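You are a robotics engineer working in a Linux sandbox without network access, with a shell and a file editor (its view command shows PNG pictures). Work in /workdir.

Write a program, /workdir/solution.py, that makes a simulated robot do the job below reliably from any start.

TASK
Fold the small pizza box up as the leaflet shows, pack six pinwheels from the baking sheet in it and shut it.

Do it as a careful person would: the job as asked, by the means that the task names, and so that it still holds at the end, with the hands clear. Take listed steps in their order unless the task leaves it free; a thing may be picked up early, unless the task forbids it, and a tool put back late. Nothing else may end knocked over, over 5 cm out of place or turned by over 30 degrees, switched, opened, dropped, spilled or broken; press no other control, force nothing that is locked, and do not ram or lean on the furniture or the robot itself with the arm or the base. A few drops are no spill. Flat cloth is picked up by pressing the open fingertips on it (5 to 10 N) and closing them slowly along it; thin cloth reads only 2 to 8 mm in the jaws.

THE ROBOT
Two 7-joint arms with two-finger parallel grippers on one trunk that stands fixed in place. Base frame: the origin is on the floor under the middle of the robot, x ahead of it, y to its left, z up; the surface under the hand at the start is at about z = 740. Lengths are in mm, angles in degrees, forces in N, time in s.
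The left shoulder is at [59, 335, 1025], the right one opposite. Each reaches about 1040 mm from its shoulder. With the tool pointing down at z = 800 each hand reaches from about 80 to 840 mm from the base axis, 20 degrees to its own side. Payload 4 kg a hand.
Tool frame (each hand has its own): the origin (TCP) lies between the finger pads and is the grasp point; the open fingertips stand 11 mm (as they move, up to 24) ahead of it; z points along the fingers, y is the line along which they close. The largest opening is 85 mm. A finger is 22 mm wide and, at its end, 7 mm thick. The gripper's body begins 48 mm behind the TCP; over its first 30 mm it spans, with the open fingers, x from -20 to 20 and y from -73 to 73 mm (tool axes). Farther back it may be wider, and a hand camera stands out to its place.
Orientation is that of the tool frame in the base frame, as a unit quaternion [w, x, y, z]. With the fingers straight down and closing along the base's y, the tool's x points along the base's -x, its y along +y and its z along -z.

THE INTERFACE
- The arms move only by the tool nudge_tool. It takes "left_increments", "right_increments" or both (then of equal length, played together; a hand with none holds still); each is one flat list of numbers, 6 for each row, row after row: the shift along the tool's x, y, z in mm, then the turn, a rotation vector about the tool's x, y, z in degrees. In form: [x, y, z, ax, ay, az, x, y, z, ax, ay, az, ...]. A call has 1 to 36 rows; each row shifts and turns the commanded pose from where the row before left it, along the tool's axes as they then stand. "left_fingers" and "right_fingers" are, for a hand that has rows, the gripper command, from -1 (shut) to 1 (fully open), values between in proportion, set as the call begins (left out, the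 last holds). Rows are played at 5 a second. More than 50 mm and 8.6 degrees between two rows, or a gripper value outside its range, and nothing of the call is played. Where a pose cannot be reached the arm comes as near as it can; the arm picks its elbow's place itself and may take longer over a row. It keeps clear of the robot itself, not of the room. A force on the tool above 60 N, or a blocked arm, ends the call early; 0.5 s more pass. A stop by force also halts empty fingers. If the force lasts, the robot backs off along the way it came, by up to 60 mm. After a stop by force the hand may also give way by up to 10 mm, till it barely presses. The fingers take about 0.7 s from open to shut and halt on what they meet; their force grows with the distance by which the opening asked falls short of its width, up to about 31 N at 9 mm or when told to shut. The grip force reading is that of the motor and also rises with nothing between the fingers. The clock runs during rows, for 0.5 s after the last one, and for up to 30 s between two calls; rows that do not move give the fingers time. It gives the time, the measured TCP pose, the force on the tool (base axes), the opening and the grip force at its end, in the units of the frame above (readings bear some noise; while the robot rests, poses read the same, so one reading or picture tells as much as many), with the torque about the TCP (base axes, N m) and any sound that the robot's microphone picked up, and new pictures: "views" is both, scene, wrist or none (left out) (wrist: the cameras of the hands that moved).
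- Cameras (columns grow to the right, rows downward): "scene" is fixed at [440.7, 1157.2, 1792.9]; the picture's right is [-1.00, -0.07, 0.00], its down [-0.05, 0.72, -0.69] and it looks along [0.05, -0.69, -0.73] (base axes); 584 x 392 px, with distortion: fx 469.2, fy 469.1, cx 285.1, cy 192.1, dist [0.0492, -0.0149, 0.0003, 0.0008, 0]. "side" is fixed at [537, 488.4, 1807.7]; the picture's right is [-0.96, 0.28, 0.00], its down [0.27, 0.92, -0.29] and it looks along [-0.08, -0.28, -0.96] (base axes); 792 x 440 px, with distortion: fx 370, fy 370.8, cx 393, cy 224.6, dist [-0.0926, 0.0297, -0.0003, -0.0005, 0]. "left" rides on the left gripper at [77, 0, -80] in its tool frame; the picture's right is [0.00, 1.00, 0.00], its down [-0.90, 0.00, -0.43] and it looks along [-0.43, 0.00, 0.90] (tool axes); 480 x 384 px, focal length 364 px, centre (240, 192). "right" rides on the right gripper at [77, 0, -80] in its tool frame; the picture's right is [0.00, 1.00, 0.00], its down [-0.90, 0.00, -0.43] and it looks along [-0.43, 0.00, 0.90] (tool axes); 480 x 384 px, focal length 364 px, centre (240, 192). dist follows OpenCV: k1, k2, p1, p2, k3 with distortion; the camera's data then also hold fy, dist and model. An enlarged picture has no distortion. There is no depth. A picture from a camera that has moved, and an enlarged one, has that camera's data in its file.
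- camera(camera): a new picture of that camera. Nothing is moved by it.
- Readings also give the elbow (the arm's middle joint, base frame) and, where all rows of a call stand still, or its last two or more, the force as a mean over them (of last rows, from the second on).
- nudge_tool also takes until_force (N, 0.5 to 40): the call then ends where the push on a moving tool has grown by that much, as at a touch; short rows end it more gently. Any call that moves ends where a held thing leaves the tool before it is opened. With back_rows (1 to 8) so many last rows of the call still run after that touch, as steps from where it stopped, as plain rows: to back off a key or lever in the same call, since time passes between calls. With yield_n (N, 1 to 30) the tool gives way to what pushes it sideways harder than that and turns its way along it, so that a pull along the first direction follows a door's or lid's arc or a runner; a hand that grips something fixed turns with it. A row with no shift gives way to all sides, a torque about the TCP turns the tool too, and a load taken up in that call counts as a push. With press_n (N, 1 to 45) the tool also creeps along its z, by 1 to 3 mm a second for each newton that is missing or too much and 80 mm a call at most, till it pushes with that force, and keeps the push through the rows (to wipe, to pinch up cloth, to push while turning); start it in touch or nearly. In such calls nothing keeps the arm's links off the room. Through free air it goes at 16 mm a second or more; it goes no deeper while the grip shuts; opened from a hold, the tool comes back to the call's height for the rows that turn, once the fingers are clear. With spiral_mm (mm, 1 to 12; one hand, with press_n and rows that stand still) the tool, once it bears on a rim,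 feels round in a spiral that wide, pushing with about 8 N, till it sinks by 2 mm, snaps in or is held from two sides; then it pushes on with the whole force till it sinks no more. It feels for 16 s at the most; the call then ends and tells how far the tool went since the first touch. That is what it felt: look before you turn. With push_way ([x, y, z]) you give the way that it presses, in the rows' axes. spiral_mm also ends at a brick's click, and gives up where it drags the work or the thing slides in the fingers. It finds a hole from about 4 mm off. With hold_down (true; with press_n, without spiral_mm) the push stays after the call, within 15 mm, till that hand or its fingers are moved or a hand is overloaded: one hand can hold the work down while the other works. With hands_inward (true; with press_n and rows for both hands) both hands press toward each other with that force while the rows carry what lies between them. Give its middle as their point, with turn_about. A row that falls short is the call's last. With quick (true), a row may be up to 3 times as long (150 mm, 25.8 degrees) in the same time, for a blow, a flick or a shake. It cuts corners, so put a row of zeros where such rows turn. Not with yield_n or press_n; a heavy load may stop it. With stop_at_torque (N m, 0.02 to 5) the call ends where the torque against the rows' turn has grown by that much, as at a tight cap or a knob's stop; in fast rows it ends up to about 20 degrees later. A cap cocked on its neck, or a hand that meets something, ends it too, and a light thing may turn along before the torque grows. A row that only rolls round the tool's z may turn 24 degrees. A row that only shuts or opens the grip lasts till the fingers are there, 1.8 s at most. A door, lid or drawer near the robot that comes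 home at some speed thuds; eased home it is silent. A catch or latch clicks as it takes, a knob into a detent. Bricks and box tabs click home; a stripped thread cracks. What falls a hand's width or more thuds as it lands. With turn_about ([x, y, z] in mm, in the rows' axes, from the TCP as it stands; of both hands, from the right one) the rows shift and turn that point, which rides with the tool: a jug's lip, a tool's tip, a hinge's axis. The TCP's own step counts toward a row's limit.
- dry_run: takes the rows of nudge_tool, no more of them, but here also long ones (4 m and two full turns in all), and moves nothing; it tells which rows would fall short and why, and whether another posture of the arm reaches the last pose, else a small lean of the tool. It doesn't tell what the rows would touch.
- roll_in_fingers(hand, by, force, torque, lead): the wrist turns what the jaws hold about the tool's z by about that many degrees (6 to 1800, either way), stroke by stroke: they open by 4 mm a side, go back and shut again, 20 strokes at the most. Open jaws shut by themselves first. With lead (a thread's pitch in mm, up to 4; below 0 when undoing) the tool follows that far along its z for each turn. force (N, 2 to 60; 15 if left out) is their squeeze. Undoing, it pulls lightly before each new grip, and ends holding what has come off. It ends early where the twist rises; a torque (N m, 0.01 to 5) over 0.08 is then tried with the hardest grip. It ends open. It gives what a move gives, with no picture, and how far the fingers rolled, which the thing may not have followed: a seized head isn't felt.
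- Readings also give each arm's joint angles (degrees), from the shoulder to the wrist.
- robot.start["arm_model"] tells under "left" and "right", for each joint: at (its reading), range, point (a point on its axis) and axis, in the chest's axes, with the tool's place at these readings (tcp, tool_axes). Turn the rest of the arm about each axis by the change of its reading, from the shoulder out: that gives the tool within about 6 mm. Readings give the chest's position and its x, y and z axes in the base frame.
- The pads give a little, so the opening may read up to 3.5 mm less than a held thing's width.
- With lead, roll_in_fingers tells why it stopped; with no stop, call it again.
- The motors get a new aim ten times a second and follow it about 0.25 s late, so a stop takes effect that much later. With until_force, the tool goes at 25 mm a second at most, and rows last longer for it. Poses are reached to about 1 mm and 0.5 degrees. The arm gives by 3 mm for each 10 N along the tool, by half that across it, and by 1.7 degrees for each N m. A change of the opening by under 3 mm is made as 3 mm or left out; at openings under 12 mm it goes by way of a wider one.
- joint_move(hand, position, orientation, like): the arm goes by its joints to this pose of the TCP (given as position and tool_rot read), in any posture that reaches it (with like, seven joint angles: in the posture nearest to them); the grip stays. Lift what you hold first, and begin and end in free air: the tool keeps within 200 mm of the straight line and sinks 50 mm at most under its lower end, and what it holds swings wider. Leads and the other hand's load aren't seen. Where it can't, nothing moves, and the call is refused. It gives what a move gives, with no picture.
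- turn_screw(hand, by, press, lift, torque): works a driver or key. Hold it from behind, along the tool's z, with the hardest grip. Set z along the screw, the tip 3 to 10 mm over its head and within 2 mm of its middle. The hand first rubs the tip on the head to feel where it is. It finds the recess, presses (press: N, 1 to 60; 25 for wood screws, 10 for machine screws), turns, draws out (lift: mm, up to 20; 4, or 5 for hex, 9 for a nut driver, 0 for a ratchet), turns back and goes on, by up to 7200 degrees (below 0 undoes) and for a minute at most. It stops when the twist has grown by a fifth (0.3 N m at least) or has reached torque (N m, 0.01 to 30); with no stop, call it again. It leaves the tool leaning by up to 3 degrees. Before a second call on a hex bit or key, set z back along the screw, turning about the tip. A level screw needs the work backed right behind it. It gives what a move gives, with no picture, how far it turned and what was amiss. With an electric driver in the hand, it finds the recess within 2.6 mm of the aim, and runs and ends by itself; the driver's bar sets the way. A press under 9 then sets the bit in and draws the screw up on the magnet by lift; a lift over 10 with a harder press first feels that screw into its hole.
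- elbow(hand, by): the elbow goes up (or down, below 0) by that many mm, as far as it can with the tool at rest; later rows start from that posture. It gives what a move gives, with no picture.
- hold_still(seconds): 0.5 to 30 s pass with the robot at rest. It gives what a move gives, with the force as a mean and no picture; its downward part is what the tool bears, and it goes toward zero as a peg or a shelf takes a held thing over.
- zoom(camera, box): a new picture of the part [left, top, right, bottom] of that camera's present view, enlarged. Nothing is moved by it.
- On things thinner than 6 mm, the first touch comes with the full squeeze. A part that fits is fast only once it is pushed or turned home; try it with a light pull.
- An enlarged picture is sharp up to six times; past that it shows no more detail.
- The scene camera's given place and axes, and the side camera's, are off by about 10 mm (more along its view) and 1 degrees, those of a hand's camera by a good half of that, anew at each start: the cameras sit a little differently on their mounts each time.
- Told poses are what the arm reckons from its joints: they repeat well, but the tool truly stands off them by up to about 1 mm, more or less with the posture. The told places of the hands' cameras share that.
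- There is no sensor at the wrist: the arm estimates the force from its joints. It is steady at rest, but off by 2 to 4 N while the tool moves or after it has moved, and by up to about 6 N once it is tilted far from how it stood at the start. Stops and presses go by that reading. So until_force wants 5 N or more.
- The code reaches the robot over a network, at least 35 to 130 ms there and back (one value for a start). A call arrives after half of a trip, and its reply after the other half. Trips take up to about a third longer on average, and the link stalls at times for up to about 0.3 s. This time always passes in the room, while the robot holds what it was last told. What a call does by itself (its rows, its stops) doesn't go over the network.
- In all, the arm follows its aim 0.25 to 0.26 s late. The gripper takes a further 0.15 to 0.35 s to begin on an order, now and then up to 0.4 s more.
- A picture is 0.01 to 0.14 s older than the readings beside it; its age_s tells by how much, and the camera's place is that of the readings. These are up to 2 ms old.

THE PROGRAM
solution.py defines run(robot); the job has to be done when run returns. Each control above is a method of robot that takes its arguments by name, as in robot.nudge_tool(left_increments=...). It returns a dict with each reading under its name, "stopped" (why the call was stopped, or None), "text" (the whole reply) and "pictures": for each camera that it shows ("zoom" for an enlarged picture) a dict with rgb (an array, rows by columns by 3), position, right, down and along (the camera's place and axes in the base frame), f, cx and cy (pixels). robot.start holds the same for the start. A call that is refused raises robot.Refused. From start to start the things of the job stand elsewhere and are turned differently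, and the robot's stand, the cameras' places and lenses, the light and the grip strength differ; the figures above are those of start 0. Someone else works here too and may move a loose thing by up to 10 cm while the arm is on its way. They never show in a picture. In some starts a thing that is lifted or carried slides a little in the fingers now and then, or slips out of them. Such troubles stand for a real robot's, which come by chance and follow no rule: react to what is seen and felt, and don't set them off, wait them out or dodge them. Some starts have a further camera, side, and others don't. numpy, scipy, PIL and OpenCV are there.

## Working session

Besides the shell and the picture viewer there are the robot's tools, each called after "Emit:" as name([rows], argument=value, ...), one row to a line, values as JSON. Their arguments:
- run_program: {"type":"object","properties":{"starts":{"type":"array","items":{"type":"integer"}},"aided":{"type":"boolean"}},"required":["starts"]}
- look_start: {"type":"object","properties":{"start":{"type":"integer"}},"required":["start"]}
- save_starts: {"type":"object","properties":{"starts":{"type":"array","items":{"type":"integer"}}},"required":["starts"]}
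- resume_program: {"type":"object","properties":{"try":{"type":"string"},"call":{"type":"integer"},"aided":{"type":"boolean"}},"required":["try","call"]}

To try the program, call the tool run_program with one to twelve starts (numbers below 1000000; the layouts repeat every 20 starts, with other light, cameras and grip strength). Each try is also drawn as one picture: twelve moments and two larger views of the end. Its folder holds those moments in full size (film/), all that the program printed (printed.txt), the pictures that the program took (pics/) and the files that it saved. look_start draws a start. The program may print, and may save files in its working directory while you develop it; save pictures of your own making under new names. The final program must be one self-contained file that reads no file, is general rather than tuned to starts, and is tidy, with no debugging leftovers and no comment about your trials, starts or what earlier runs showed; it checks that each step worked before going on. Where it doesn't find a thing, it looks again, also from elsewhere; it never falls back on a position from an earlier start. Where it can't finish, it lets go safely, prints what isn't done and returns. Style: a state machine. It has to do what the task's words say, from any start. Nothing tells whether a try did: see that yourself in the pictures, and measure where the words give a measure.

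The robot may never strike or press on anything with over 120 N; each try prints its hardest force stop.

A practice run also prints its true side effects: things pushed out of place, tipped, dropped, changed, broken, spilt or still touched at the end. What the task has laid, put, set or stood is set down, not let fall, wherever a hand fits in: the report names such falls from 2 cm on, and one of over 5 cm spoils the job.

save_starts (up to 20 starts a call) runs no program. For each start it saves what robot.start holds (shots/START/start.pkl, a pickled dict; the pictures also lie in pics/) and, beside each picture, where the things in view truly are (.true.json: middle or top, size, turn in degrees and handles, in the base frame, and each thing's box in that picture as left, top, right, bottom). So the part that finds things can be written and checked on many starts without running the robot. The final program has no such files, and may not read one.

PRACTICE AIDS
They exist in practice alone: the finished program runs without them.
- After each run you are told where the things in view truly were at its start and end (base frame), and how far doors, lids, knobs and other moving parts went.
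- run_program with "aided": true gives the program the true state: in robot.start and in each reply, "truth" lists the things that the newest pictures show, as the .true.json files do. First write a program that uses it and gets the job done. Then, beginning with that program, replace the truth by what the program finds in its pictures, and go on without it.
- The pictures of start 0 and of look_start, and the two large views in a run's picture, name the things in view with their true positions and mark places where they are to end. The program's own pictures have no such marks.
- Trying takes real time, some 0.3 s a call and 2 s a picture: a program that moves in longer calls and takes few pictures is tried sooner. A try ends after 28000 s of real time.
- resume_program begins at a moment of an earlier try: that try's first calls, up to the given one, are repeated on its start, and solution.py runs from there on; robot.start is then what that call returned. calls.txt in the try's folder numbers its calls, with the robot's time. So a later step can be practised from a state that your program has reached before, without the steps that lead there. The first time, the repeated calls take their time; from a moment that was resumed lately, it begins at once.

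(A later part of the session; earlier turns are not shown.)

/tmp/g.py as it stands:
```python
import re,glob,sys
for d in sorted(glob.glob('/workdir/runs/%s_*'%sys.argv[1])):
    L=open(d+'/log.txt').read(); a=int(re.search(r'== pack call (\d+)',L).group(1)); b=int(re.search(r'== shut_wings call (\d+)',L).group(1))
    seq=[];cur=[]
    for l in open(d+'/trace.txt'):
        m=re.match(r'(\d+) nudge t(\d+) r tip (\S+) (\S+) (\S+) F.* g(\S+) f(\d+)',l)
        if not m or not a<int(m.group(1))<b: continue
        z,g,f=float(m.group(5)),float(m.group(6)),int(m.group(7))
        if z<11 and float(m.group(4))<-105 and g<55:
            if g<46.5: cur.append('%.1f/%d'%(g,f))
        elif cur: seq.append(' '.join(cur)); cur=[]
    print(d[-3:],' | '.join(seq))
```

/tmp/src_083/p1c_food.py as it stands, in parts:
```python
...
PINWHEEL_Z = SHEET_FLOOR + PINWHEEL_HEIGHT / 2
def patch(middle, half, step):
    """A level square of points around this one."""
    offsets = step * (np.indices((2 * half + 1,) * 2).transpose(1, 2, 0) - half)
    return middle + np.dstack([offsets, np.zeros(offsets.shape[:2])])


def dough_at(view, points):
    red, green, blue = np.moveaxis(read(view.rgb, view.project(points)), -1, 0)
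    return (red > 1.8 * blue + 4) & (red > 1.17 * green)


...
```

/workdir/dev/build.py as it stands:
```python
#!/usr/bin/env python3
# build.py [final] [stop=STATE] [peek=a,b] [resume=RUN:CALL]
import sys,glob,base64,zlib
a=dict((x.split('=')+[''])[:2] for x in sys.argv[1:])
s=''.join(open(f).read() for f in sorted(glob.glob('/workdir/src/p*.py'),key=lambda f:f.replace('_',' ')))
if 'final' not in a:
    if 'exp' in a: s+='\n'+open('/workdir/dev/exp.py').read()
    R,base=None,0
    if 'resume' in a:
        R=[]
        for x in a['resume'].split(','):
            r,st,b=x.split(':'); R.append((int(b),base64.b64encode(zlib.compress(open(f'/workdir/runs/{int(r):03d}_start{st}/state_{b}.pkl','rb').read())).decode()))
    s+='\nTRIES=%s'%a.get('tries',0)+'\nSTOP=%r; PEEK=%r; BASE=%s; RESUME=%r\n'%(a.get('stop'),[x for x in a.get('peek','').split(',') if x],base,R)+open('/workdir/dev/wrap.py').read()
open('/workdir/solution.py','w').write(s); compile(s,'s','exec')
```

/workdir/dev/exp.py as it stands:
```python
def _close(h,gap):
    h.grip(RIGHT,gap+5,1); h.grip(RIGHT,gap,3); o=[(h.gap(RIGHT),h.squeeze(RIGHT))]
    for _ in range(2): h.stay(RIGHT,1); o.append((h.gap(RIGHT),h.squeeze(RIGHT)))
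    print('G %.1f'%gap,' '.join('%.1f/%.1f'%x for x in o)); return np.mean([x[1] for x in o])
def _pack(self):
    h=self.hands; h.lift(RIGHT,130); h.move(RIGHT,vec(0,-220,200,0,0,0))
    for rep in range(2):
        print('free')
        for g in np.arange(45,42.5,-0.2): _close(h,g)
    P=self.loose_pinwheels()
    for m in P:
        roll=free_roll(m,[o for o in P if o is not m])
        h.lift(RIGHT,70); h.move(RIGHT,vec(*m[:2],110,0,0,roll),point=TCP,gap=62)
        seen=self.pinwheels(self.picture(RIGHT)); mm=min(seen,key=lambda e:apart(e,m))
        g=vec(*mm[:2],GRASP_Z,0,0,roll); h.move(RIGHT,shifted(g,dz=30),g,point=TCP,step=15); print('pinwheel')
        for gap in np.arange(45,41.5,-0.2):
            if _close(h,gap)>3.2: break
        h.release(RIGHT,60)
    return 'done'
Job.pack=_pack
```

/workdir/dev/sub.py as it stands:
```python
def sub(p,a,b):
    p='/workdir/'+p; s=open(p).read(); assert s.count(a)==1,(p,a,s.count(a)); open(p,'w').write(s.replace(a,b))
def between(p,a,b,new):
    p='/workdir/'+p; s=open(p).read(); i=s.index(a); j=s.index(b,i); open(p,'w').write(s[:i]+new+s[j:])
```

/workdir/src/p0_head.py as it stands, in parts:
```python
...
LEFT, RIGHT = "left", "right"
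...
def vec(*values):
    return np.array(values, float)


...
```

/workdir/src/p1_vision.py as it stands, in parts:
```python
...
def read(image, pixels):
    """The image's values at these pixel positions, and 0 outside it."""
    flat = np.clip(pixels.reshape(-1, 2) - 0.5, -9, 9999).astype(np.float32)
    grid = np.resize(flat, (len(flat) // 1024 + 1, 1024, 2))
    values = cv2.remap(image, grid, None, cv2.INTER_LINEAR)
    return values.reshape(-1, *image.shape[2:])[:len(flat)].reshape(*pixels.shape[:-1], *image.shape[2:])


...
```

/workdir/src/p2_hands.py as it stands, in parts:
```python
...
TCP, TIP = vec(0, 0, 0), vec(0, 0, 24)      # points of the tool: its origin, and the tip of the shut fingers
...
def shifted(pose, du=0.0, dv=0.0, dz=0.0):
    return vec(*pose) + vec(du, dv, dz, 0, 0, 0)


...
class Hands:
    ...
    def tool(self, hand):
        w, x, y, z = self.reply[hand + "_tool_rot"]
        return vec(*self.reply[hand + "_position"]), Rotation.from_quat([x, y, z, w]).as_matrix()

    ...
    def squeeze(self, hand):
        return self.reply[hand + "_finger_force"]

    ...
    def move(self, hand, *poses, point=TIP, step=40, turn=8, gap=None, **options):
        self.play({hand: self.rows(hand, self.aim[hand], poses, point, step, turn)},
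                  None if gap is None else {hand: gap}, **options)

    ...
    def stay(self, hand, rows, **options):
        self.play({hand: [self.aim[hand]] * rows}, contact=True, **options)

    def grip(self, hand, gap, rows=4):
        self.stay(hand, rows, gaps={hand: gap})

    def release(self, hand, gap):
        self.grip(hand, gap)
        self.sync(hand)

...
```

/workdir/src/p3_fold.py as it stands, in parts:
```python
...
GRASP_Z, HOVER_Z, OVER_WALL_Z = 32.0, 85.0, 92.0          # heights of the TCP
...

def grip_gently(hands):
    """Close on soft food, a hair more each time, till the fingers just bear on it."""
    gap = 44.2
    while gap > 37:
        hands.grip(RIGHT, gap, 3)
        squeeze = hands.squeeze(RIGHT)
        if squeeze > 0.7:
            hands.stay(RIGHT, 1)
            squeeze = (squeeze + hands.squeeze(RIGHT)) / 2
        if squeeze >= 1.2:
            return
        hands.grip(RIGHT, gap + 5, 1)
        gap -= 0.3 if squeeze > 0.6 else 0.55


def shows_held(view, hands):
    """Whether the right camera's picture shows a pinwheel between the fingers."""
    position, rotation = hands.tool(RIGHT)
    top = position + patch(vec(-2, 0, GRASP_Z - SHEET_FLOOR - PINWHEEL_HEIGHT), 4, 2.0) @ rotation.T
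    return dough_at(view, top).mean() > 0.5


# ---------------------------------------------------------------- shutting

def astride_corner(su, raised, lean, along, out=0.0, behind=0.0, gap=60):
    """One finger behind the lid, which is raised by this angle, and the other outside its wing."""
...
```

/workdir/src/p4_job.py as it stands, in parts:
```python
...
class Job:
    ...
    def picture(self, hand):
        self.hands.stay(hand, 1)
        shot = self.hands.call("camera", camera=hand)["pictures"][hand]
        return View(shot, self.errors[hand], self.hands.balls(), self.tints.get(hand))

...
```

```bash
cd /workdir && cat > /tmp/e.py <<'E'
exec(open('/workdir/dev/sub.py').read())
between('/workdir/src/p3_fold.py','def grip_gently(hands):','# ---------------------------------------------------------------- shutting','''def grip_gently(hands):
    """Close on soft food, a hair more each time, till the fingers just bear on it; tells whether they do."""
    gap, touched = 44.3, False
    while gap > 38:
        hands.grip(RIGHT, gap, 3)
        readings = [hands.squeeze(RIGHT)]
        while len(readings) < 3 and max(readings) > 0.3:
            hands.stay(RIGHT, 1)
            readings.append(hands.squeeze(RIGHT))
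        if np.mean(readings) >= 0.8:
            return True
        touched = touched or np.mean(readings) > 0.3
        hands.grip(RIGHT, gap + 5, 1)
        gap -= 0.15 if touched else 0.35
    return False


def shows_held(view, hands):
    """Whether a pinwheel fills the space between the fingers in the right camera's picture."""
    position, rotation = hands.tool(RIGHT)
    middle = position + patch(vec(0, 0, GRASP_Z - PINWHEEL_Z), 8, 2.0) @ rotation.T
    return dough_at(view, middle).mean() > 0.75


''')
sub('/workdir/src/p4_job.py','''        grip_gently(hands)
        hands.move(RIGHT, shifted(grasp, dz=32), point=TCP, step=10)
''','''        if not grip_gently(hands):
            hands.release(RIGHT, 53)
            return False
        hands.move(RIGHT, shifted(grasp, dz=32), point=TCP, step=10)
''')
E
cat dev/sub.py; python3 /tmp/e.py; grep -n -A22 'def grip_gently' src/p3_fold.py | tail -9; grep -n -B3 -A3 '\- shutting' src/p3_fold.py; cat src/p1_vision.py src/p1b_table.py
```

```text
def sub(p,a,b):
    p='/workdir/'+p; s=open(p).read(); assert s.count(a)==1,(p,a,s.count(a)); open(p,'w').write(s.replace(a,b))
def between(p,a,b,new):
    p='/workdir/'+p; s=open(p).read(); i=s.index(a); j=s.index(b,i); open(p,'w').write(s[:i]+new+s[j:])
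307-
308-def shows_held(view, hands):
309-    """Whether the right camera's picture shows a pinwheel between the fingers."""
310-    position, rotation = hands.tool(RIGHT)
311-    top = position + patch(vec(-2, 0, GRASP_Z - SHEET_FLOOR - PINWHEEL_HEIGHT), 4, 2.0) @ rotation.T
312-    return dough_at(view, top).mean() > 0.5
313-
314-
315-# ---------------------------------------------------------------- shutting
312-    return dough_at(view, top).mean() > 0.5
313-
314-
315:# ---------------------------------------------------------------- shutting
316-
317-def astride_corner(su, raised, lean, along, out=0.0, behind=0.0, gap=60):
318-    """One finger behind the lid, which is raised by this angle, and the other outside its wing."""


# ---------------------------------------------------------------- seeing the box

def sample_folds(spacing=6.0):
    """Points along the creases of the flat blank: panel, point and the crease's direction."""
    names, points, tangents = [], [], []
    for name, panel in BLANK.items():
        if panel.parent:
            a, b = vec(*panel.outline[0], HALF_CARD), vec(*panel.outline[-1], HALF_CARD)
            count = int(np.linalg.norm(b - a) / spacing)
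            names += [name] * count
            points += [a + (b - a) * (k + 1) / (count + 1) for k in range(count)]
            tangents += [unit(b - a)] * count
    return np.array(names), np.array(points), np.array(tangents)


FOLD_PANEL, FOLD_POINT, FOLD_TANGENT = sample_folds()
FRONT_EARS = [ear_name(su, -1) for su in (NEAR, FAR)]
PANEL_NUMBER = {name: k for k, name in enumerate(BLANK)}
EDGE_NUMBER = np.array([PANEL_NUMBER[name] for name in EDGE_PANEL])
FOLD_NUMBER = np.array([PANEL_NUMBER[name] for name in FOLD_PANEL])


@dataclass(frozen=True)
class Box:
    """Where the box stands and how far each of its panels is folded; `doubtful` panels are not sought in pictures."""
    frame: Frame
    angles: dict = field(default_factory=dict)
    doubtful: tuple = ()

    def having(self, angles):
        return replace(self, angles={**self.angles, **angles})

    def angle(self, name):
        return self.angles.get(name, 0.0)

    def placings(self):
        """Rotations and shifts that take each flat panel to its place in the base frame."""
        placed = fold(self.angles)
        return (np.array([about_z(self.frame.yaw) @ placed[name][0] for name in BLANK]),
                self.frame.world([placed[name][1] for name in BLANK]))


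def rotate_each(rotations, vectors):
    return np.einsum("nij,nj->ni", rotations, vectors)


def first_hit(placings, eye, targets):
    """How far, as a share of the way to each target, the ray from the eye runs till it meets card."""
    nearest = np.full(len(targets), np.inf)
    for panel, rotation, shift in zip(BLANK.values(), *placings):
        start, rays = (eye - shift) @ rotation, (targets - eye) @ rotation
        share = (HALF_CARD - start[2]) / (rays[:, 2] + 1e-9)
        met = (share > 0) & inside(start[:2] + share[:, None] * rays[:, :2], panel.outline)
        nearest[met] = np.minimum(nearest[met], share[met])
    return nearest


def read(image, pixels):
    """The image's values at these pixel positions, and 0 outside it."""
    flat = np.clip(pixels.reshape(-1, 2) - 0.5, -9, 9999).astype(np.float32)
    grid = np.resize(flat, (len(flat) // 1024 + 1, 1024, 2))
    values = cv2.remap(image, grid, None, cv2.INTER_LINEAR)
    return values.reshape(-1, *image.shape[2:])[:len(flat)].reshape(*pixels.shape[:-1], *image.shape[2:])


class View:
    """A hand camera's picture.

    `error` is the camera's calibration, shared by all its pictures: a shift and
    a turn in its own axes, and how many pixels bright things bloom.
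    `robot` lists balls (middle, radius) that cover the arms.
    `tint` is the colour in which this camera shows white; if it is not known
    yet, the brightest part of the picture is taken for white card.
    """

    def __init__(self, picture, error, robot, tint=None):
        self.error = error
        self.position = np.asarray(picture["position"], float)
        self.axes = unit(np.array([picture[k] for k in ("right", "down", "along")], float))
        self.focal, self.centre = picture["f"], vec(picture["cx"], picture["cy"])
        rgb = cv2.GaussianBlur(np.asarray(picture["rgb"], np.float32), (0, 0), 0.6)
        least = rgb.min(axis=2)
        brightest = np.maximum(rgb[least >= np.percentile(least, 92)].mean(axis=0), 1)
        self.tint = brightest / brightest.mean() if tint is None else tint
        self.rgb = rgb * (200 / brightest.mean() / self.tint)
        self.white = self.rgb.min(axis=2) - np.ptp(self.rgb, axis=2)
        rays = self.rays(np.indices(least.shape)[::-1, ::4, ::4].transpose(1, 2, 0) + 2.0)
        clear = np.ones(rays.shape[:2], np.float32)
        for middle, radius in robot:
            way = middle - self.eye
            if way @ way > (radius + 5) ** 2:
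                clear[rays @ way > math.sqrt(way @ way - radius ** 2)] = 0
        self.clear = np.pad(np.kron(clear, np.ones((4, 4), np.float32))[4:-4, 4:-4], 4)

    @property
    def eye(self):
        return self.position + self.error[:3] @ self.axes

    def project(self, points):
        seen = (points - self.eye) @ (turned(self.error[3:6]).T @ self.axes).T
        return self.centre + self.focal * seen[..., :2] / np.maximum(seen[..., 2:], 1.0)

    def rays(self, pixels):
        flat = (np.asarray(pixels, float) - self.centre) / self.focal
        return unit(np.concatenate([flat, np.ones_like(flat[..., :1])], -1) @ turned(self.error[3:6]).T @ self.axes)

    def ground(self, pixels, z):
        """Where the rays through these pixels reach the height z."""
        rays = self.rays(pixels)
        return self.eye + rays * (z - self.eye[2]) / np.minimum(rays[..., 2:], -1e-3)

    def shows(self, pixels):
        return read(self.clear, pixels) > 0.99


@dataclass
class Contour:
    """Points of the box at which a picture should step from bright card to something darker."""
    panel: np.ndarray             # number of the panel
    flat: np.ndarray              # the point on the flat blank
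    point: np.ndarray             # the point in the base frame
    outward: np.ndarray           # square to the edge and to the line of sight

    def __getitem__(self, chosen):
        return Contour(self.panel[chosen], self.flat[chosen], self.point[chosen], self.outward[chosen])

    def moved(self, placings):
        return rotate_each(placings[0][self.panel], self.flat) + placings[1][self.panel]


def contour(box, eye):
    """The cut edges that show from the eye, and the creases that stand out against the table."""
    placings = rotations, shifts = box.placings()
    turn = rotations[EDGE_NUMBER]
    rays = unit(rotate_each(turn, EDGE_POINT) + shifts[EDGE_NUMBER] - eye)
    facing = np.sum(turn[:, :, 2] * rays, axis=1)
    outward = unit(np.cross(rotate_each(turn, np.cross(EDGE_NORMAL, UP)), rays))
    outward *= np.sign(np.sum(outward * rotate_each(turn, EDGE_NORMAL), axis=1))[:, None]
    flat = EDGE_POINT - HALF_CARD * np.sign(facing)[:, None] * UP
    cuts = Contour(EDGE_NUMBER, flat, rotate_each(turn, flat) + shifts[EDGE_NUMBER], outward)
    enclosed = np.isin(EDGE_PANEL, FRONT_EARS) & (box.angle("inner wall") > 90)
    parts = [cuts[~enclosed & (abs(facing) > 0.1) & (first_hit(placings, eye, cuts.point) > 0.995)
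                  & (first_hit(placings, eye, cuts.point + 4.5 * outward) > 1.02)]]
    turn = rotations[FOLD_NUMBER]
    middle = rotate_each(turn, FOLD_POINT) + shifts[FOLD_NUMBER]
    across = unit(np.cross(rotate_each(turn, FOLD_TANGENT), middle - eye))
    for outward in (across, -across):
        flat = FOLD_POINT + HALF_CARD * np.einsum("nji,nj->ni", turn, outward)
        folds = Contour(FOLD_NUMBER, flat, middle + HALF_CARD * outward, outward)
        parts.append(folds[np.isinf(first_hit(placings, eye, middle + outward))
                           & np.isinf(first_hit(placings, eye, middle + 7 * outward))
                           & np.isfinite(first_hit(placings, eye, middle - 3 * outward))])
    whole = Contour(*(np.concatenate([getattr(part, k) for part in parts])
                      for k in ("panel", "flat", "point", "outward")))
    return whole[~np.isin(whole.panel, [PANEL_NUMBER[name] for name in box.doubtful])]


def contrast(bright, dark):
    return (bright - dark) / (abs(bright) + abs(dark) + 30)


def trace(view, box, reach):
    """Seek each contour point's step in the picture, up to `reach` pixels off.

    Gives the points that the picture shows, their directions in it, the
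    pixels where the steps are, and whether a step was found.
    """
    edge = contour(box, view.eye)
    pixels = view.project(edge.point)
    normals = unit(view.project(edge.point + edge.outward) - pixels + 1e-9)
    shown = view.shows(pixels - 3 * normals) & view.shows(pixels + 3 * normals)
    edge, pixels, normals = edge[shown], pixels[shown], normals[shown]
    offsets = np.arange(-reach - 1.5, reach + 1.6, 0.5)
    along = normals[:, ::-1] * vec(1, -1)
    lines = pixels[:, None] + offsets[:, None] * normals[:, None]
    profile = sum(read(view.white, lines + k * along[:, None]) for k in (-2, 0, 2)) / 3
    drop = profile[:, :-4] - profile[:, 4:]
    weighted = drop * np.exp(-0.5 * (offsets[2:-2] / reach) ** 2)
    peak = (drop[:, 1:-1] >= drop[:, :-2]) & (drop[:, 1:-1] > drop[:, 2:])
    rows = np.arange(len(drop))
    best = np.argmax(np.where(peak, weighted[:, 1:-1], -1), axis=1) + 1
    before, at, after = (drop[rows, best + k] for k in (-1, 0, 1))
    shift = offsets[best + 2] + 0.25 * (after - before) / np.maximum(2 * at - before - after, 1e-6)
    found = peak[rows, best - 1] & (contrast(profile[rows, best], profile[rows, best + 4]) > 0.06)
    return edge, normals, pixels + np.where(found, shift, 0)[:, None] * normals, found


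@dataclass
class Sighting:
    """A fit of the box to pictures."""
    box: Box
    share: float                  # of the contour points in view, those that lie on a step
    spread: float                 # how loosely the pictures fix the box's place, mm
    panel_shares: dict            # the same share for each panel with enough points in view

    @property
    def good(self):
        return self.share > 0.6 and self.spread < 1.5


CAMERA_TOLERANCE = vec(6, 6, 12, 0.8, 0.8, 0.8, 0.5)
WIDE_REACHES = (28, 20, 14, 10, 8, 5, 3, 3, 2)             # for a camera that is not calibrated yet


def fit(views, box, loose=None, cameras=(), reaches=(12, 8, 5, 3, 3, 2)):
    """Fit the box's place, the `loose` angles (name: tolerance) and these cameras' errors."""
    loose = loose or {}
    first = np.concatenate([[box.frame.x, box.frame.y, box.frame.yaw], [box.angle(k) for k in loose], *cameras])
    tolerance = np.concatenate([[100, 100, 30], list(loose.values()), *[CAMERA_TOLERANCE] * len(cameras)])

    def apply(values):
        for error, new in zip(cameras, values[3 + len(loose):].reshape(-1, 7)):
            error[:] = new
        return replace(box, frame=Frame(*values[:3])).having(dict(zip(loose, values[3:])))

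    def misfit(values):
        placings = apply(values).placings()
        return np.concatenate([
            np.sum((view.project(edge.moved(placings)) - pixels) * normals, axis=1) + view.error[6]
            for view, (edge, normals, pixels, _) in zip(views, traces)])

    values = first.copy()
    for reach in reaches:
        traces = [trace(view, apply(values), reach) for view in views]
        found = np.concatenate([each[3] for each in traces])
        gaps = misfit(values)
        slopes = np.array([misfit(values + 0.01 * step) - gaps for step in np.eye(len(values))]).T / 0.01
        change = np.zeros(len(values))
        for _ in range(5):
            weight = found / (1 + ((gaps + slopes @ change) / (0.25 * reach)) ** 2)
            stiffness = slopes.T @ (weight[:, None] * slopes) + np.diag(tolerance ** -2.0)
            change = -np.linalg.solve(stiffness, slopes.T @ (weight * gaps) + (values - first) / tolerance ** 2)
        values = values + change
    hit = found & (abs(misfit(values)) < 1.5)
    panel = np.concatenate([each[0].panel for each in traces])
    spread = math.sqrt(np.diag(np.linalg.inv(stiffness))[:3] @ vec(1, 1, 4))
    shares = {name: hit[panel == k].mean() for name, k in PANEL_NUMBER.items() if (panel == k).sum() >= 6}
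    return Sighting(apply(values), hit.sum() / max(len(hit), 1), spread, shares)


def search(views, box, span, turn, step=9.0):
    """The best match for the box within `span` mm and `turn` degrees of where it is expected."""
    grid = np.arange(-span, span + 1, step)
    shifts = np.stack(np.meshgrid(grid, grid, [0.0]), -1).reshape(-1, 1, 3)
    frames = [replace(box.frame, yaw=box.frame.yaw + a) for a in np.arange(-turn, turn + 1, step / 3)]
    scores = np.zeros((len(frames), len(shifts)))
    for view in views:
        edge = contour(box, view.eye)[::3]
        points, outward = box.frame.local(edge.point), 0.8 * step * edge.outward @ about_z(box.frame.yaw)
        white = cv2.GaussianBlur(view.white, (0, 0), 1.5)
        for score, frame in zip(scores, frames):
            inner, outer = (view.project(frame.world(points + d * outward) + shifts) for d in (-1, 1))
            match = np.clip(contrast(read(white, inner), read(white, outer)) / 0.15, -0.5, 1) - 0.4
            score += np.sum(match * (view.shows(inner) & view.shows(outer)), axis=1)
    best, shift = np.unravel_index(scores.argmax(), scores.shape)
    dx, dy, _ = shifts[shift, 0]
    return replace(box, frame=Frame(box.frame.x + dx, box.frame.y + dy, frames[best].yaw))


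def scan_angle(views, box, names, angles):
    """The angle of the panel names[0] at which the pictures best show the edges of these panels."""
    numbers = [PANEL_NUMBER[name] for name in names]
    scores = []
    for angle in angles:
        score = 0.0
        for view in views:
            edge = contour(box.having({names[0]: angle}), view.eye)
            edge = edge[np.isin(edge.panel, numbers)]
            inner, outer = (view.project(edge.point + d * edge.outward) for d in (-2, 2))
            match = np.clip(contrast(read(view.white, inner), read(view.white, outer)) / 0.15, -0.5, 1) - 0.3
            score += np.sum(match * view.shows(inner))
        scores.append(score)
    return float(angles[int(np.argmax(scores))])


def ear_angle(view, box, su, sv):
    """The angle at which an ear's upper edge lies on a line of brown cut card; None if there is no such line."""
    name = ear_name(su, sv)
    edge = np.array([(su * EAR_EDGE, sv * v, HALF_CARD) for v in range(106, 137)])
    lines = edge + np.arange(-6, 7)[:, None, None] * UP

    def ridge(angle):
        rotation, shift = (each[PANEL_NUMBER[name]] for each in box.having({name: angle}).placings())
        red, _, blue = np.moveaxis(read(view.rgb, view.project(lines @ rotation.T + shift)), -1, 0)
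        brown = np.mean((red - blue) / (red + blue + 20), axis=1)
        return np.max(brown[4:-4] - (brown[:-8] + brown[8:]) / 2 - 0.002 * np.arange(-2, 3) ** 2)

    score, angle = max((ridge(angle), angle) for angle in range(-20, 131, 2))
    return angle if score > 0.035 else None


def lid_angle(views, box):
    """The angle of the lid at which two pictures agree on the print on its outer face; None if they never do."""
    across, along = (grid[..., None] for grid in np.meshgrid(np.arange(-84, 85, 2.0), np.arange(10, 185, 2.0)))

    def likeness(lid):
        hinge, length, face = lid_axes(90, lid)
        points = box.frame.world(hinge + across * U + along * length - HALF_CARD * face)
        pixels = [view.project(points) for view in views]
        shown = views[0].shows(pixels[0]) & views[1].shows(pixels[1])
        faces = [read(view.white, at) for view, at in zip(views, pixels)]
        prints = [(cv2.GaussianBlur(each, (0, 0), 1.5) - cv2.GaussianBlur(each, (0, 0), 8))[shown] for each in faces]
        return np.corrcoef(*prints)[0, 1] if shown.mean() > 0.4 else 0.0

    score, lid = max((likeness(lid), lid) for lid in range(40, 96))
    return lid if score > 0.6 else None


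# ---------------------------------------------------------------- seeing the table

MAP_CORNER, MAP_SHAPE, MAP_STEP = vec(120, -300), (160, 240), 5.0

# Room that the blank and the hands need: rows of (u, v, clearance).
OUTLINE_NEEDS = np.column_stack([EDGE_POINT[::6, :2], np.full(len(EDGE_POINT[::6]), 12)])
WORK_NEEDS = np.array([(-165, 0, 12), (-146, -150, 5), (-146, 150, 5), (-135, 320, 0), (-80, 384, 5), (80, 384, 10),
                       *[(u, -207, 18) for u in range(-90, 91, 30)], (0, -220, 20), (146, -156, 18),
                       *[(175, v, 30) for v in range(-160, 161, 40)], *[(150, v, 25) for v in range(200, 341, 35)]])


def places(yaws):
    return (Frame(x, y, yaw) for x in range(380, 601, 5) for y in range(80, 331, 10) for yaw in yaws)


class Table:
    """The x of the table's near edge, and a map of the distance to whatever is neither bare table nor blank."""

    def __init__(self, views, box):
        cells = MAP_CORNER + MAP_STEP * np.indices(MAP_SHAPE).reshape(2, -1).T
        points = np.column_stack([cells, np.full(len(cells), TABLE_Z)])
        bare = np.zeros(len(cells), bool)
        for view in views:
            pixels = view.project(points)
            red, green, blue = read(view.rgb, pixels).T
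            bare |= view.shows(pixels) & (green > 1.07 * red) & (green > blue) & (green > 20)
        bare = cv2.morphologyEx(bare.reshape(MAP_SHAPE).astype(np.uint8), cv2.MORPH_OPEN, np.ones((3, 3)))
        flat = box.frame.local(points)[:, :2]
        blank = np.any([inside(flat, panel.outline) for panel in BLANK.values()], axis=0).reshape(MAP_SHAPE)
        free = bare | cv2.dilate(blank.astype(np.uint8), np.ones((3, 3)))
        first_row = np.argmax(bare.sum(axis=1) >= 8)
        free[:first_row + 3] = 1
        free = cv2.morphologyEx(free, cv2.MORPH_CLOSE, np.ones((3, 3)))
        self.edge = MAP_CORNER[0] + MAP_STEP * (first_row - 1)
        self.room = MAP_STEP * (cv2.distanceTransform(free, cv2.DIST_L2, 3)
                                - cv2.distanceTransform(1 - free, cv2.DIST_L2, 3))

    def crowding(self, frame, needs, overhang=0):
        """How far the room falls short of the needs; they may stand out over the edge by `overhang`."""
        points = frame.world(needs * vec(1, 1, 0))[:, :2]
        room = read(self.room, (points - MAP_CORNER)[:, ::-1] / MAP_STEP + 0.5)
        lack = np.maximum(needs[:, 2] - np.minimum(room, points[:, 0] - self.edge + overhang), 0)
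        return (lack.max() / 4) ** 2 + np.sum((lack / 12) ** 2)

    def cost(self, frame):
        """How badly the blank would lie here, for the arms' reach and for the room that the hands need."""
        awkward = ((frame.x - 455) / 30) ** 2 + ((frame.y - 185) / 45) ** 2 + (frame.yaw / 5) ** 2
        return awkward + self.crowding(frame, WORK_NEEDS)

    def best_place(self):
        return min(places(range(-12, 13, 3)), key=self.cost)

    def turning_place(self, start, goal):
        """A place on the way at which the blank has room to turn to the goal's yaw."""
        def cost(frame):
            ways = [math.hypot(frame.x - end.x, frame.y - end.y) for end in (start, goal)]
            passed = [replace(frame, yaw=yaw) for yaw in np.linspace(start.yaw, goal.yaw, 4)]
            passed += [Frame((frame.x + end.x) / 2, (frame.y + end.y) / 2, end.yaw) for end in (start, goal)]
            return (ways[0] / 60 + ways[1] / 90 + ((frame.x - 470) / 60) ** 2
                    + max(self.crowding(each, OUTLINE_NEEDS, 150) for each in passed)
                    + self.crowding(passed[3], OUTLINE_NEEDS, 20))

        return min([start, *places([start.yaw])], key=cost)Traceback (most recent call last):
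  File "/tmp/e.py", line 2, in <module>
    between('/workdir/src/p3_fold.py','def grip_gently(hands):','# ---------------------------------------------------------------- shutting','''def grip_gently(hands):
    ~~~~~~~^^^^^^^^^^^^^^^^^^^^^^^^^^^^^^^^^^^^^^^^^^^^^^^^^^^^^^^^^^^^^^^^^^^^^^^^^^^^^^^^^^^^^^^^^^^^^^^^^^^^^^^^^^^^^^^^^^^^^^^^^^^^^^^^^^^^^^^^^^^^^^^^^^^^^^^^^^^^^
        """Close on soft food, a hair more each time, till the fingers just bear on it; tells whether they do."""
        ^^^^^^^^^^^^^^^^^^^^^^^^^^^^^^^^^^^^^^^^^^^^^^^^^^^^^^^^^^^^^^^^^^^^^^^^^^^^^^^^^^^^^^^^^^^^^^^^^^^^^^^^^
    ...<21 lines>...
    
    
    ''')
    ^^^^
  File "<string>", line 4, in between
FileNotFoundError: [Errno 2] No such file or directory: '/workdir//workdir/src/p3_fold.py'
```

```bash
cd /workdir && sed -i "s#'/workdir/src/#'src/#" /tmp/e.py && python3 /tmp/e.py && python3 dev/build.py && awk 'length>120{print FILENAME": "FNR}' src/*.py
```

```text
(no output)
```

Emit:
run_program(starts=[122,124], aided=true)

```text
start 122: the program ran to its end; ended at 1035 s after 588 calls; force stops 0; side effects: none; picture: runs/086_start122/film.png
truly, at the start (base frame, mm): small pizza box middle [546.0, 216.0, 741.0], turned 30.0 degrees; pinwheel middle [683.0, -251.0, 755.0], turned -59.0 degrees; small pizza box inside top [545.0, 218.0, 743.0], turned 30.0 degrees; pinwheel middle [724.0, -146.0, 755.0], turned 27.0 degrees; pinwheel middle [693.0, -73.0, 755.0], turned -112.0 degrees; pinwheel middle [652.0, -177.0, 755.0], turned -167.0 degrees; pinwheel middle [621.0, -103.0, 755.0], turned -56.0 degrees; pinwheel middle [755.0, -220.0, 755.0], turned -178.0 degrees; baking sheet middle [688.0, -162.0, 744.0], turned -157.0 degrees; small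 pizza box left side middle [441.0, 156.0, 741.0], turned to 0.0 degrees (shut 90.0, open 0.0); small pizza box left front ear middle [504.0, 46.0, 741.0], turned to 0.0 degrees (shut 90.0, open 0.0); small pizza box left back ear middle [379.0, 266.0, 741.0], turned to 0.0 degrees (shut 90.0, open 0.0); small pizza box front wall middle [608.0, 107.0, 741.0], turned to -0.0 degrees (shut 90.0, open 0.0); small pizza box wall top middle [622.0, 82.0, 741.0], turned to -0.0 degrees (shut 90.0, open 0.0); small pizza box inner wall middle [636.0, 59.0, 741.0], turned to -0.0 degrees (shut 90.0, open 0.0); small pizza box back wall middle [484.0, 326.0, 741.0], turned to -0.0 degrees (shut 90.0, open 0.0)
truly, at the end (base frame, mm): small pizza box middle [559.0, 118.0, 741.0], turned 6.0 degrees; pinwheel middle [610.0, 165.0, 754.0], turned -55.0 degrees; small pizza box inside top [559.0, 119.0, 743.0], turned 6.0 degrees; pinwheel middle [553.0, 158.0, 754.0], turned -113.0 degrees; pinwheel middle [498.0, 152.0, 754.0], turned 27.0 degrees; pinwheel middle [616.0, 96.0, 754.0], turned -167.0 degrees; pinwheel middle [559.0, 90.0, 754.0], turned -177.0 degrees; pinwheel middle [506.0, 84.0, 754.0], turned -59.0 degrees; baking sheet middle [688.0, -162.0, 744.0], turned -157.0 degrees; small pizza box wall top middle [569.0, 20.0, 791.0], turned to 87.5 degrees (shut 90.0, open 0.0); small pizza box front wall middle [570.0, 16.0, 766.0], turned to 89.4 degrees (shut 90.0, open 0.0); small pizza box left front ear middle [502.0, 13.0, 766.0], turned to 89.6 degrees (shut 90.0, open 0.0); small pizza box inner wall middle [569.0, 24.0, 767.0], turned to 91.6 degrees (shut 90.0, open 0.0); small pizza box lid flap middle [569.0, 27.0, 764.0], turned to 88.3 degrees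 (shut 90.0, open 0.0); small pizza box right front ear middle [636.0, 27.0, 766.0], turned to 89.6 degrees (shut 90.0, open 0.0); small pizza box back wall middle [548.0, 219.0, 766.0], turned to 89.9 degrees (shut 90.0, open 0.0)
truly, parts that move: small pizza box left side turns from 90 (shut) to 0 (open) degrees: 0 at the start, 0 to 141.7 on the way, 89.4 at the end; small pizza box left front ear turns from 90 (shut) to 0 (open) degrees: 0 at the start, -15 to 136.2 on the way, 89.6 at the end; small pizza box left back ear turns from 90 (shut) to 0 (open) degrees: 0 at the start, -15 to 146.4 on the way, 89.6 at the end; small pizza box front wall turns from 90 (shut) to 0 (open) degrees: -0 at the start, -0.1 to 90.6 on the way, 89.4 at the end; small pizza box wall top turns from 90 (shut) to 0 (open) degrees: -0 at the start, -0 to 101.6 on the way, 87.5 at the end; small pizza box inner wall turns from 90 (shut) to 0 (open) degrees: -0 at the start, -0 to 114.2 on the way, 91.6 at the end; small pizza box back wall turns from 90 (shut) to 0 (open) degrees: -0 at the start, -0 to 90.3 on the way, 89.9 at the end; small pizza box right side turns from 90 (shut) to 0 (open) degrees: 0 at the start, 0 to 141.2 on the way, 89.3 at the end

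start 124: the program ran to its end; ended at 1055 s after 579 calls; force stops 0; side effects: none; picture: runs/086_start124/film.png
truly, at the start (base frame, mm): small pizza box middle [378.0, 111.0, 741.0], turned -3.0 degrees; pinwheel middle [485.0, -287.0, 755.0], turned -52.0 degrees; small pizza box inside top [378.0, 113.0, 743.0], turned -3.0 degrees; pinwheel middle [431.0, -346.0, 755.0], turned 59.0 degrees; pinwheel middle [427.0, -235.0, 755.0], turned 142.0 degrees; pinwheel middle [539.0, -228.0, 755.0], turned 55.0 degrees; pinwheel middle [373.0, -294.0, 755.0], turned 2.0 degrees; pinwheel middle [481.0, -176.0, 755.0], turned -63.0 degrees; small pizza box front wall middle [370.0, -15.0, 741.0], turned to -0.0 degrees (shut 90.0, open 0.0); small pizza box wall top middle [369.0, -43.0, 741.0], turned to -0.0 degrees (shut 90.0, open 0.0); small pizza box inner wall middle [367.0, -70.0, 741.0], turned to 0.0 degrees (shut 90.0, open 0.0); small pizza box right front ear middle [491.0, -23.0, 741.0], turned to -0.0 degrees (shut 90.0, open 0.0); small pizza box left front ear middle [250.0, -10.0, 741.0], turned to -0.0 degrees (shut 90.0, open 0.0); small pizza box right side middle [499.0, 104.0, 741.0], turned to 0.0 degrees (shut 90.0, open 0.0); small pizza box left side middle [257.0, 118.0, 741.0], turned to 0.0 degrees (shut 90.0, open 0.0); baking sheet middle [456.0, -261.0, 744.0], turned -42.0 degrees
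truly, at the end (base frame, mm): small pizza box middle [461.0, 120.0, 741.0], turned -2.0 degrees; pinwheel middle [517.0, 160.0, 754.0], turned -63.0 degrees; small pizza box inside top [461.0, 121.0, 743.0], turned -2.0 degrees; pinwheel middle [459.0, 162.0, 754.0], turned 52.0 degrees; pinwheel middle [406.0, 163.0, 754.0], turned 141.0 degrees; pinwheel middle [513.0, 90.0, 754.0], turned -52.0 degrees; pinwheel middle [460.0, 92.0, 754.0], turned 1.0 degrees; pinwheel middle [405.0, 95.0, 754.0], turned 57.0 degrees; baking sheet middle [456.0, -261.0, 744.0], turned -42.0 degrees; small pizza box wall top middle [459.0, 21.0, 791.0], turned to 89.3 degrees (shut 90.0, open 0.0); small pizza box front wall middle [459.0, 18.0, 766.0], turned to 89.4 degrees (shut 90.0, open 0.0); small pizza box left front ear middle [391.0, 23.0, 766.0], turned to 89.6 degrees (shut 90.0, open 0.0); small pizza box inner wall middle [459.0, 25.0, 767.0], turned to 89.9 degrees (shut 90.0, open 0.0); small pizza box lid flap middle [459.0, 29.0, 764.0], turned to 86.6 degrees (shut 90.0, open 0.0); small pizza box back wall middle [464.0, 222.0, 766.0], turned to 88.5 degrees (shut 90.0, open 0.0); small pizza box right back ear middle [533.0, 216.0, 766.0], turned to 89.5 degrees (shut 90.0, open 0.0)
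truly, parts that move: small pizza box front wall turns from 90 (shut) to 0 (open) degrees: -0 at the start, -0.1 to 90.6 on the way, 89.4 at the end; small pizza box wall top turns from 90 (shut) to 0 (open) degrees: -0 at the start, -0 to 102.1 on the way, 89.3 at the end; small pizza box inner wall turns from 90 (shut) to 0 (open) degrees: 0 at the start, -0.2 to 111.2 on the way, 89.9 at the end; small pizza box right front ear turns from 90 (shut) to 0 (open) degrees: -0 at the start, -12.7 to 138 on the way, 89.6 at the end; small pizza box left front ear turns from 90 (shut) to 0 (open) degrees: -0 at the start, -19.3 to 138.9 on the way, 89.6 at the end; small pizza box right side turns from 90 (shut) to 0 (open) degrees: 0 at the start, 0 to 140.6 on the way, 89.5 at the end; small pizza box left side turns from 90 (shut) to 0 (open) degrees: 0 at the start, 0 to 143 on the way, 89.5 at the end; small pizza box right back ear turns from 90 (shut) to 0 (open) degrees: 0 at the start, -12.6 to 146 on the way, 89.5 at the end
```

```bash
cd /workdir; cat dev/sum.sh; dev/sum.sh 086; python3 /tmp/g.py 086 | cut -c1-600; for s in 122 124; do grep -vE '^ v[0-9]|^ pw|^ H' runs/086_start$s/log.txt | cut -c1-120 | tr '\n' ';'; echo; done
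```

```text
#!/bin/bash
# sum.sh RUN: one or two lines per start
for d in /workdir/runs/$1_*; do echo "# $(basename $d) $(grep -c '^==' $d/log.txt) states, $(tail -1 $d/log.txt) $(grep -q 'The box is folded' $d/log.txt && echo OK || echo FAIL) $(grep -o 'shut 0.*' $d/log.txt | tail -1 | sed -E 's/shut (....).*LID/\1 LID/')"; grep -E "^[a-z_ ]*: |Trace|Error|Not done|thud|crack" $d/log.txt | cut -c1-130; grep -o -E " (-h|f[0-9]+\.[0-9])" $d/log.txt | tr -d '\n'; done
# 086_start122 16 states, end call 588 t1035 real1498 OK 0.00 LID=92/92 FLA=67/88
# 086_start124 16 states, end call 579 t1055 real1513 OK 0.00 LID=92/93 FLA=67/87
122 44.4/1 44.4/1 44.4/1 | 44.8/1 44.8/1 44.8/1 | 44.4/1 44.4/0 44.4/1 44.4/0 44.4/0 44.0/0 44.0/1 44.0/2 | 44.8/0 44.4/1 44.4/1 44.4/1 | 44.4/0 44.4/1 44.4/0 44.4/0 44.4/0 44.4/0 44.0/1 44.0/1 44.0/1 | 44.8/0 44.4/1 44.4/2 44.4/1
124 44.8/1 44.8/1 44.8/1 | 44.5/0 44.5/0 43.7/1 43.7/1 43.7/2 | 44.8/1 44.8/1 44.8/0 44.8/0 44.8/1 44.8/0 44.5/2 44.5/2 44.5/2 | 44.0/0 44.0/0 44.0/0 43.7/0 43.7/1 44.0/0 43.7/1 43.1/1 43.1/1 43.1/2 | 44.5/0 44.5/0 43.7/2 43.7/1 43.7/2 | 44.5/1 44.5/0 44.5/1 44.8/0 44.8/0 44.8/1 44.8/0 44.5/2 44.5/1 44.5/1
== find_blank call 0 t0 real0; cal left [ 2.65 -3.69  1.55  0.12  0.27  0.67 -0.24] 545.6 217.0 29.8 d(-0 1 -0);== place_blank call 20 t27 real24;== calibrate_right call 59 t97 real108; cal right [-4.9   5.59  4.96  0.14 -0.6  -0.02 -0.08] 546.7 167.4 6.0 d(-1 -1 0);== fold_sides call 69 t110 real119;== fold_front_ears call 131 t245 real309;  ear -2;  ear 80;  ear -2;  ear 78;== lift_front_wall call 161 t306 real401;== roll_front_wall call 211 t407 real573;  stop 222 stopped in row 5 (right hand): the held thing left the tool; the commanded pose is now the measured one;== lock_front_wall call 228 t445 real633;  heard 236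 click, click;== fold_back_ears call 238 t463 real659;  ear -2;  ear 86;  ear -2;  ear 84;== fold_back_wall call 272 t517 real744;== fold_lid_edges call 289 t558 real792;== pack call 351 t709 real1069;== shut_wings call 539 t922 real1314;== inspect_wings call 554 t960 real1371;== shut_flap call 557 t967 real1387;== inspect_lid call 579 t1016 real1479;The box is folded, packed with six pinwheels and shut.;end call 588 t1035 real1498;
== find_blank call 0 t0 real0; cal left [-1.84  7.06  6.14  0.46  0.21  0.43 -0.2 ] 376.6 111.6 -3.4 d(-1 1 -0);== place_blank call 20 t43 real38;== calibrate_right call 32 t64 real69; cal right [-0.84 -0.07  3.12  0.09  0.26  0.16  0.07] 454.5 177.0 -2.6 d(-2 1 -1);== fold_sides call 42 t78 real80;== fold_front_ears call 104 t223 real288;  ear -6;  ear 82;  ear 0;  ear 80;== lift_front_wall call 134 t287 real385;== roll_front_wall call 184 t395 real561;== lock_front_wall call 200 t431 real619;  heard 208 click, click;== fold_back_ears call 210 t449 real648;  ear 0;  ear 84;  ear -4;  ear 84;== fold_back_wall call 244 t508 real742;== fold_lid_edges call 261 t551 real790;  stop 275 stopped in row 12 (left hand): the held thing left the tool; the commanded pose is now the measured one;  stop 292 stopped in row 6 (left hand): the held thing left the tool; the commanded pose is now the measured one;== pack call 314 t681 real1020;== shut_wings call 529 t936 real1319;== inspect_wings call 544 t973 real1382;== shut_flap call 547 t980 real1399;  stop 558 stopped in row 3 (right hand): the held thing left the tool; the commanded pose is now the measured one;== inspect_lid call 570 t1032 real1494;The box is folded, packed with six pinwheels and shut.;end call 579 t1055 real1513;
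```

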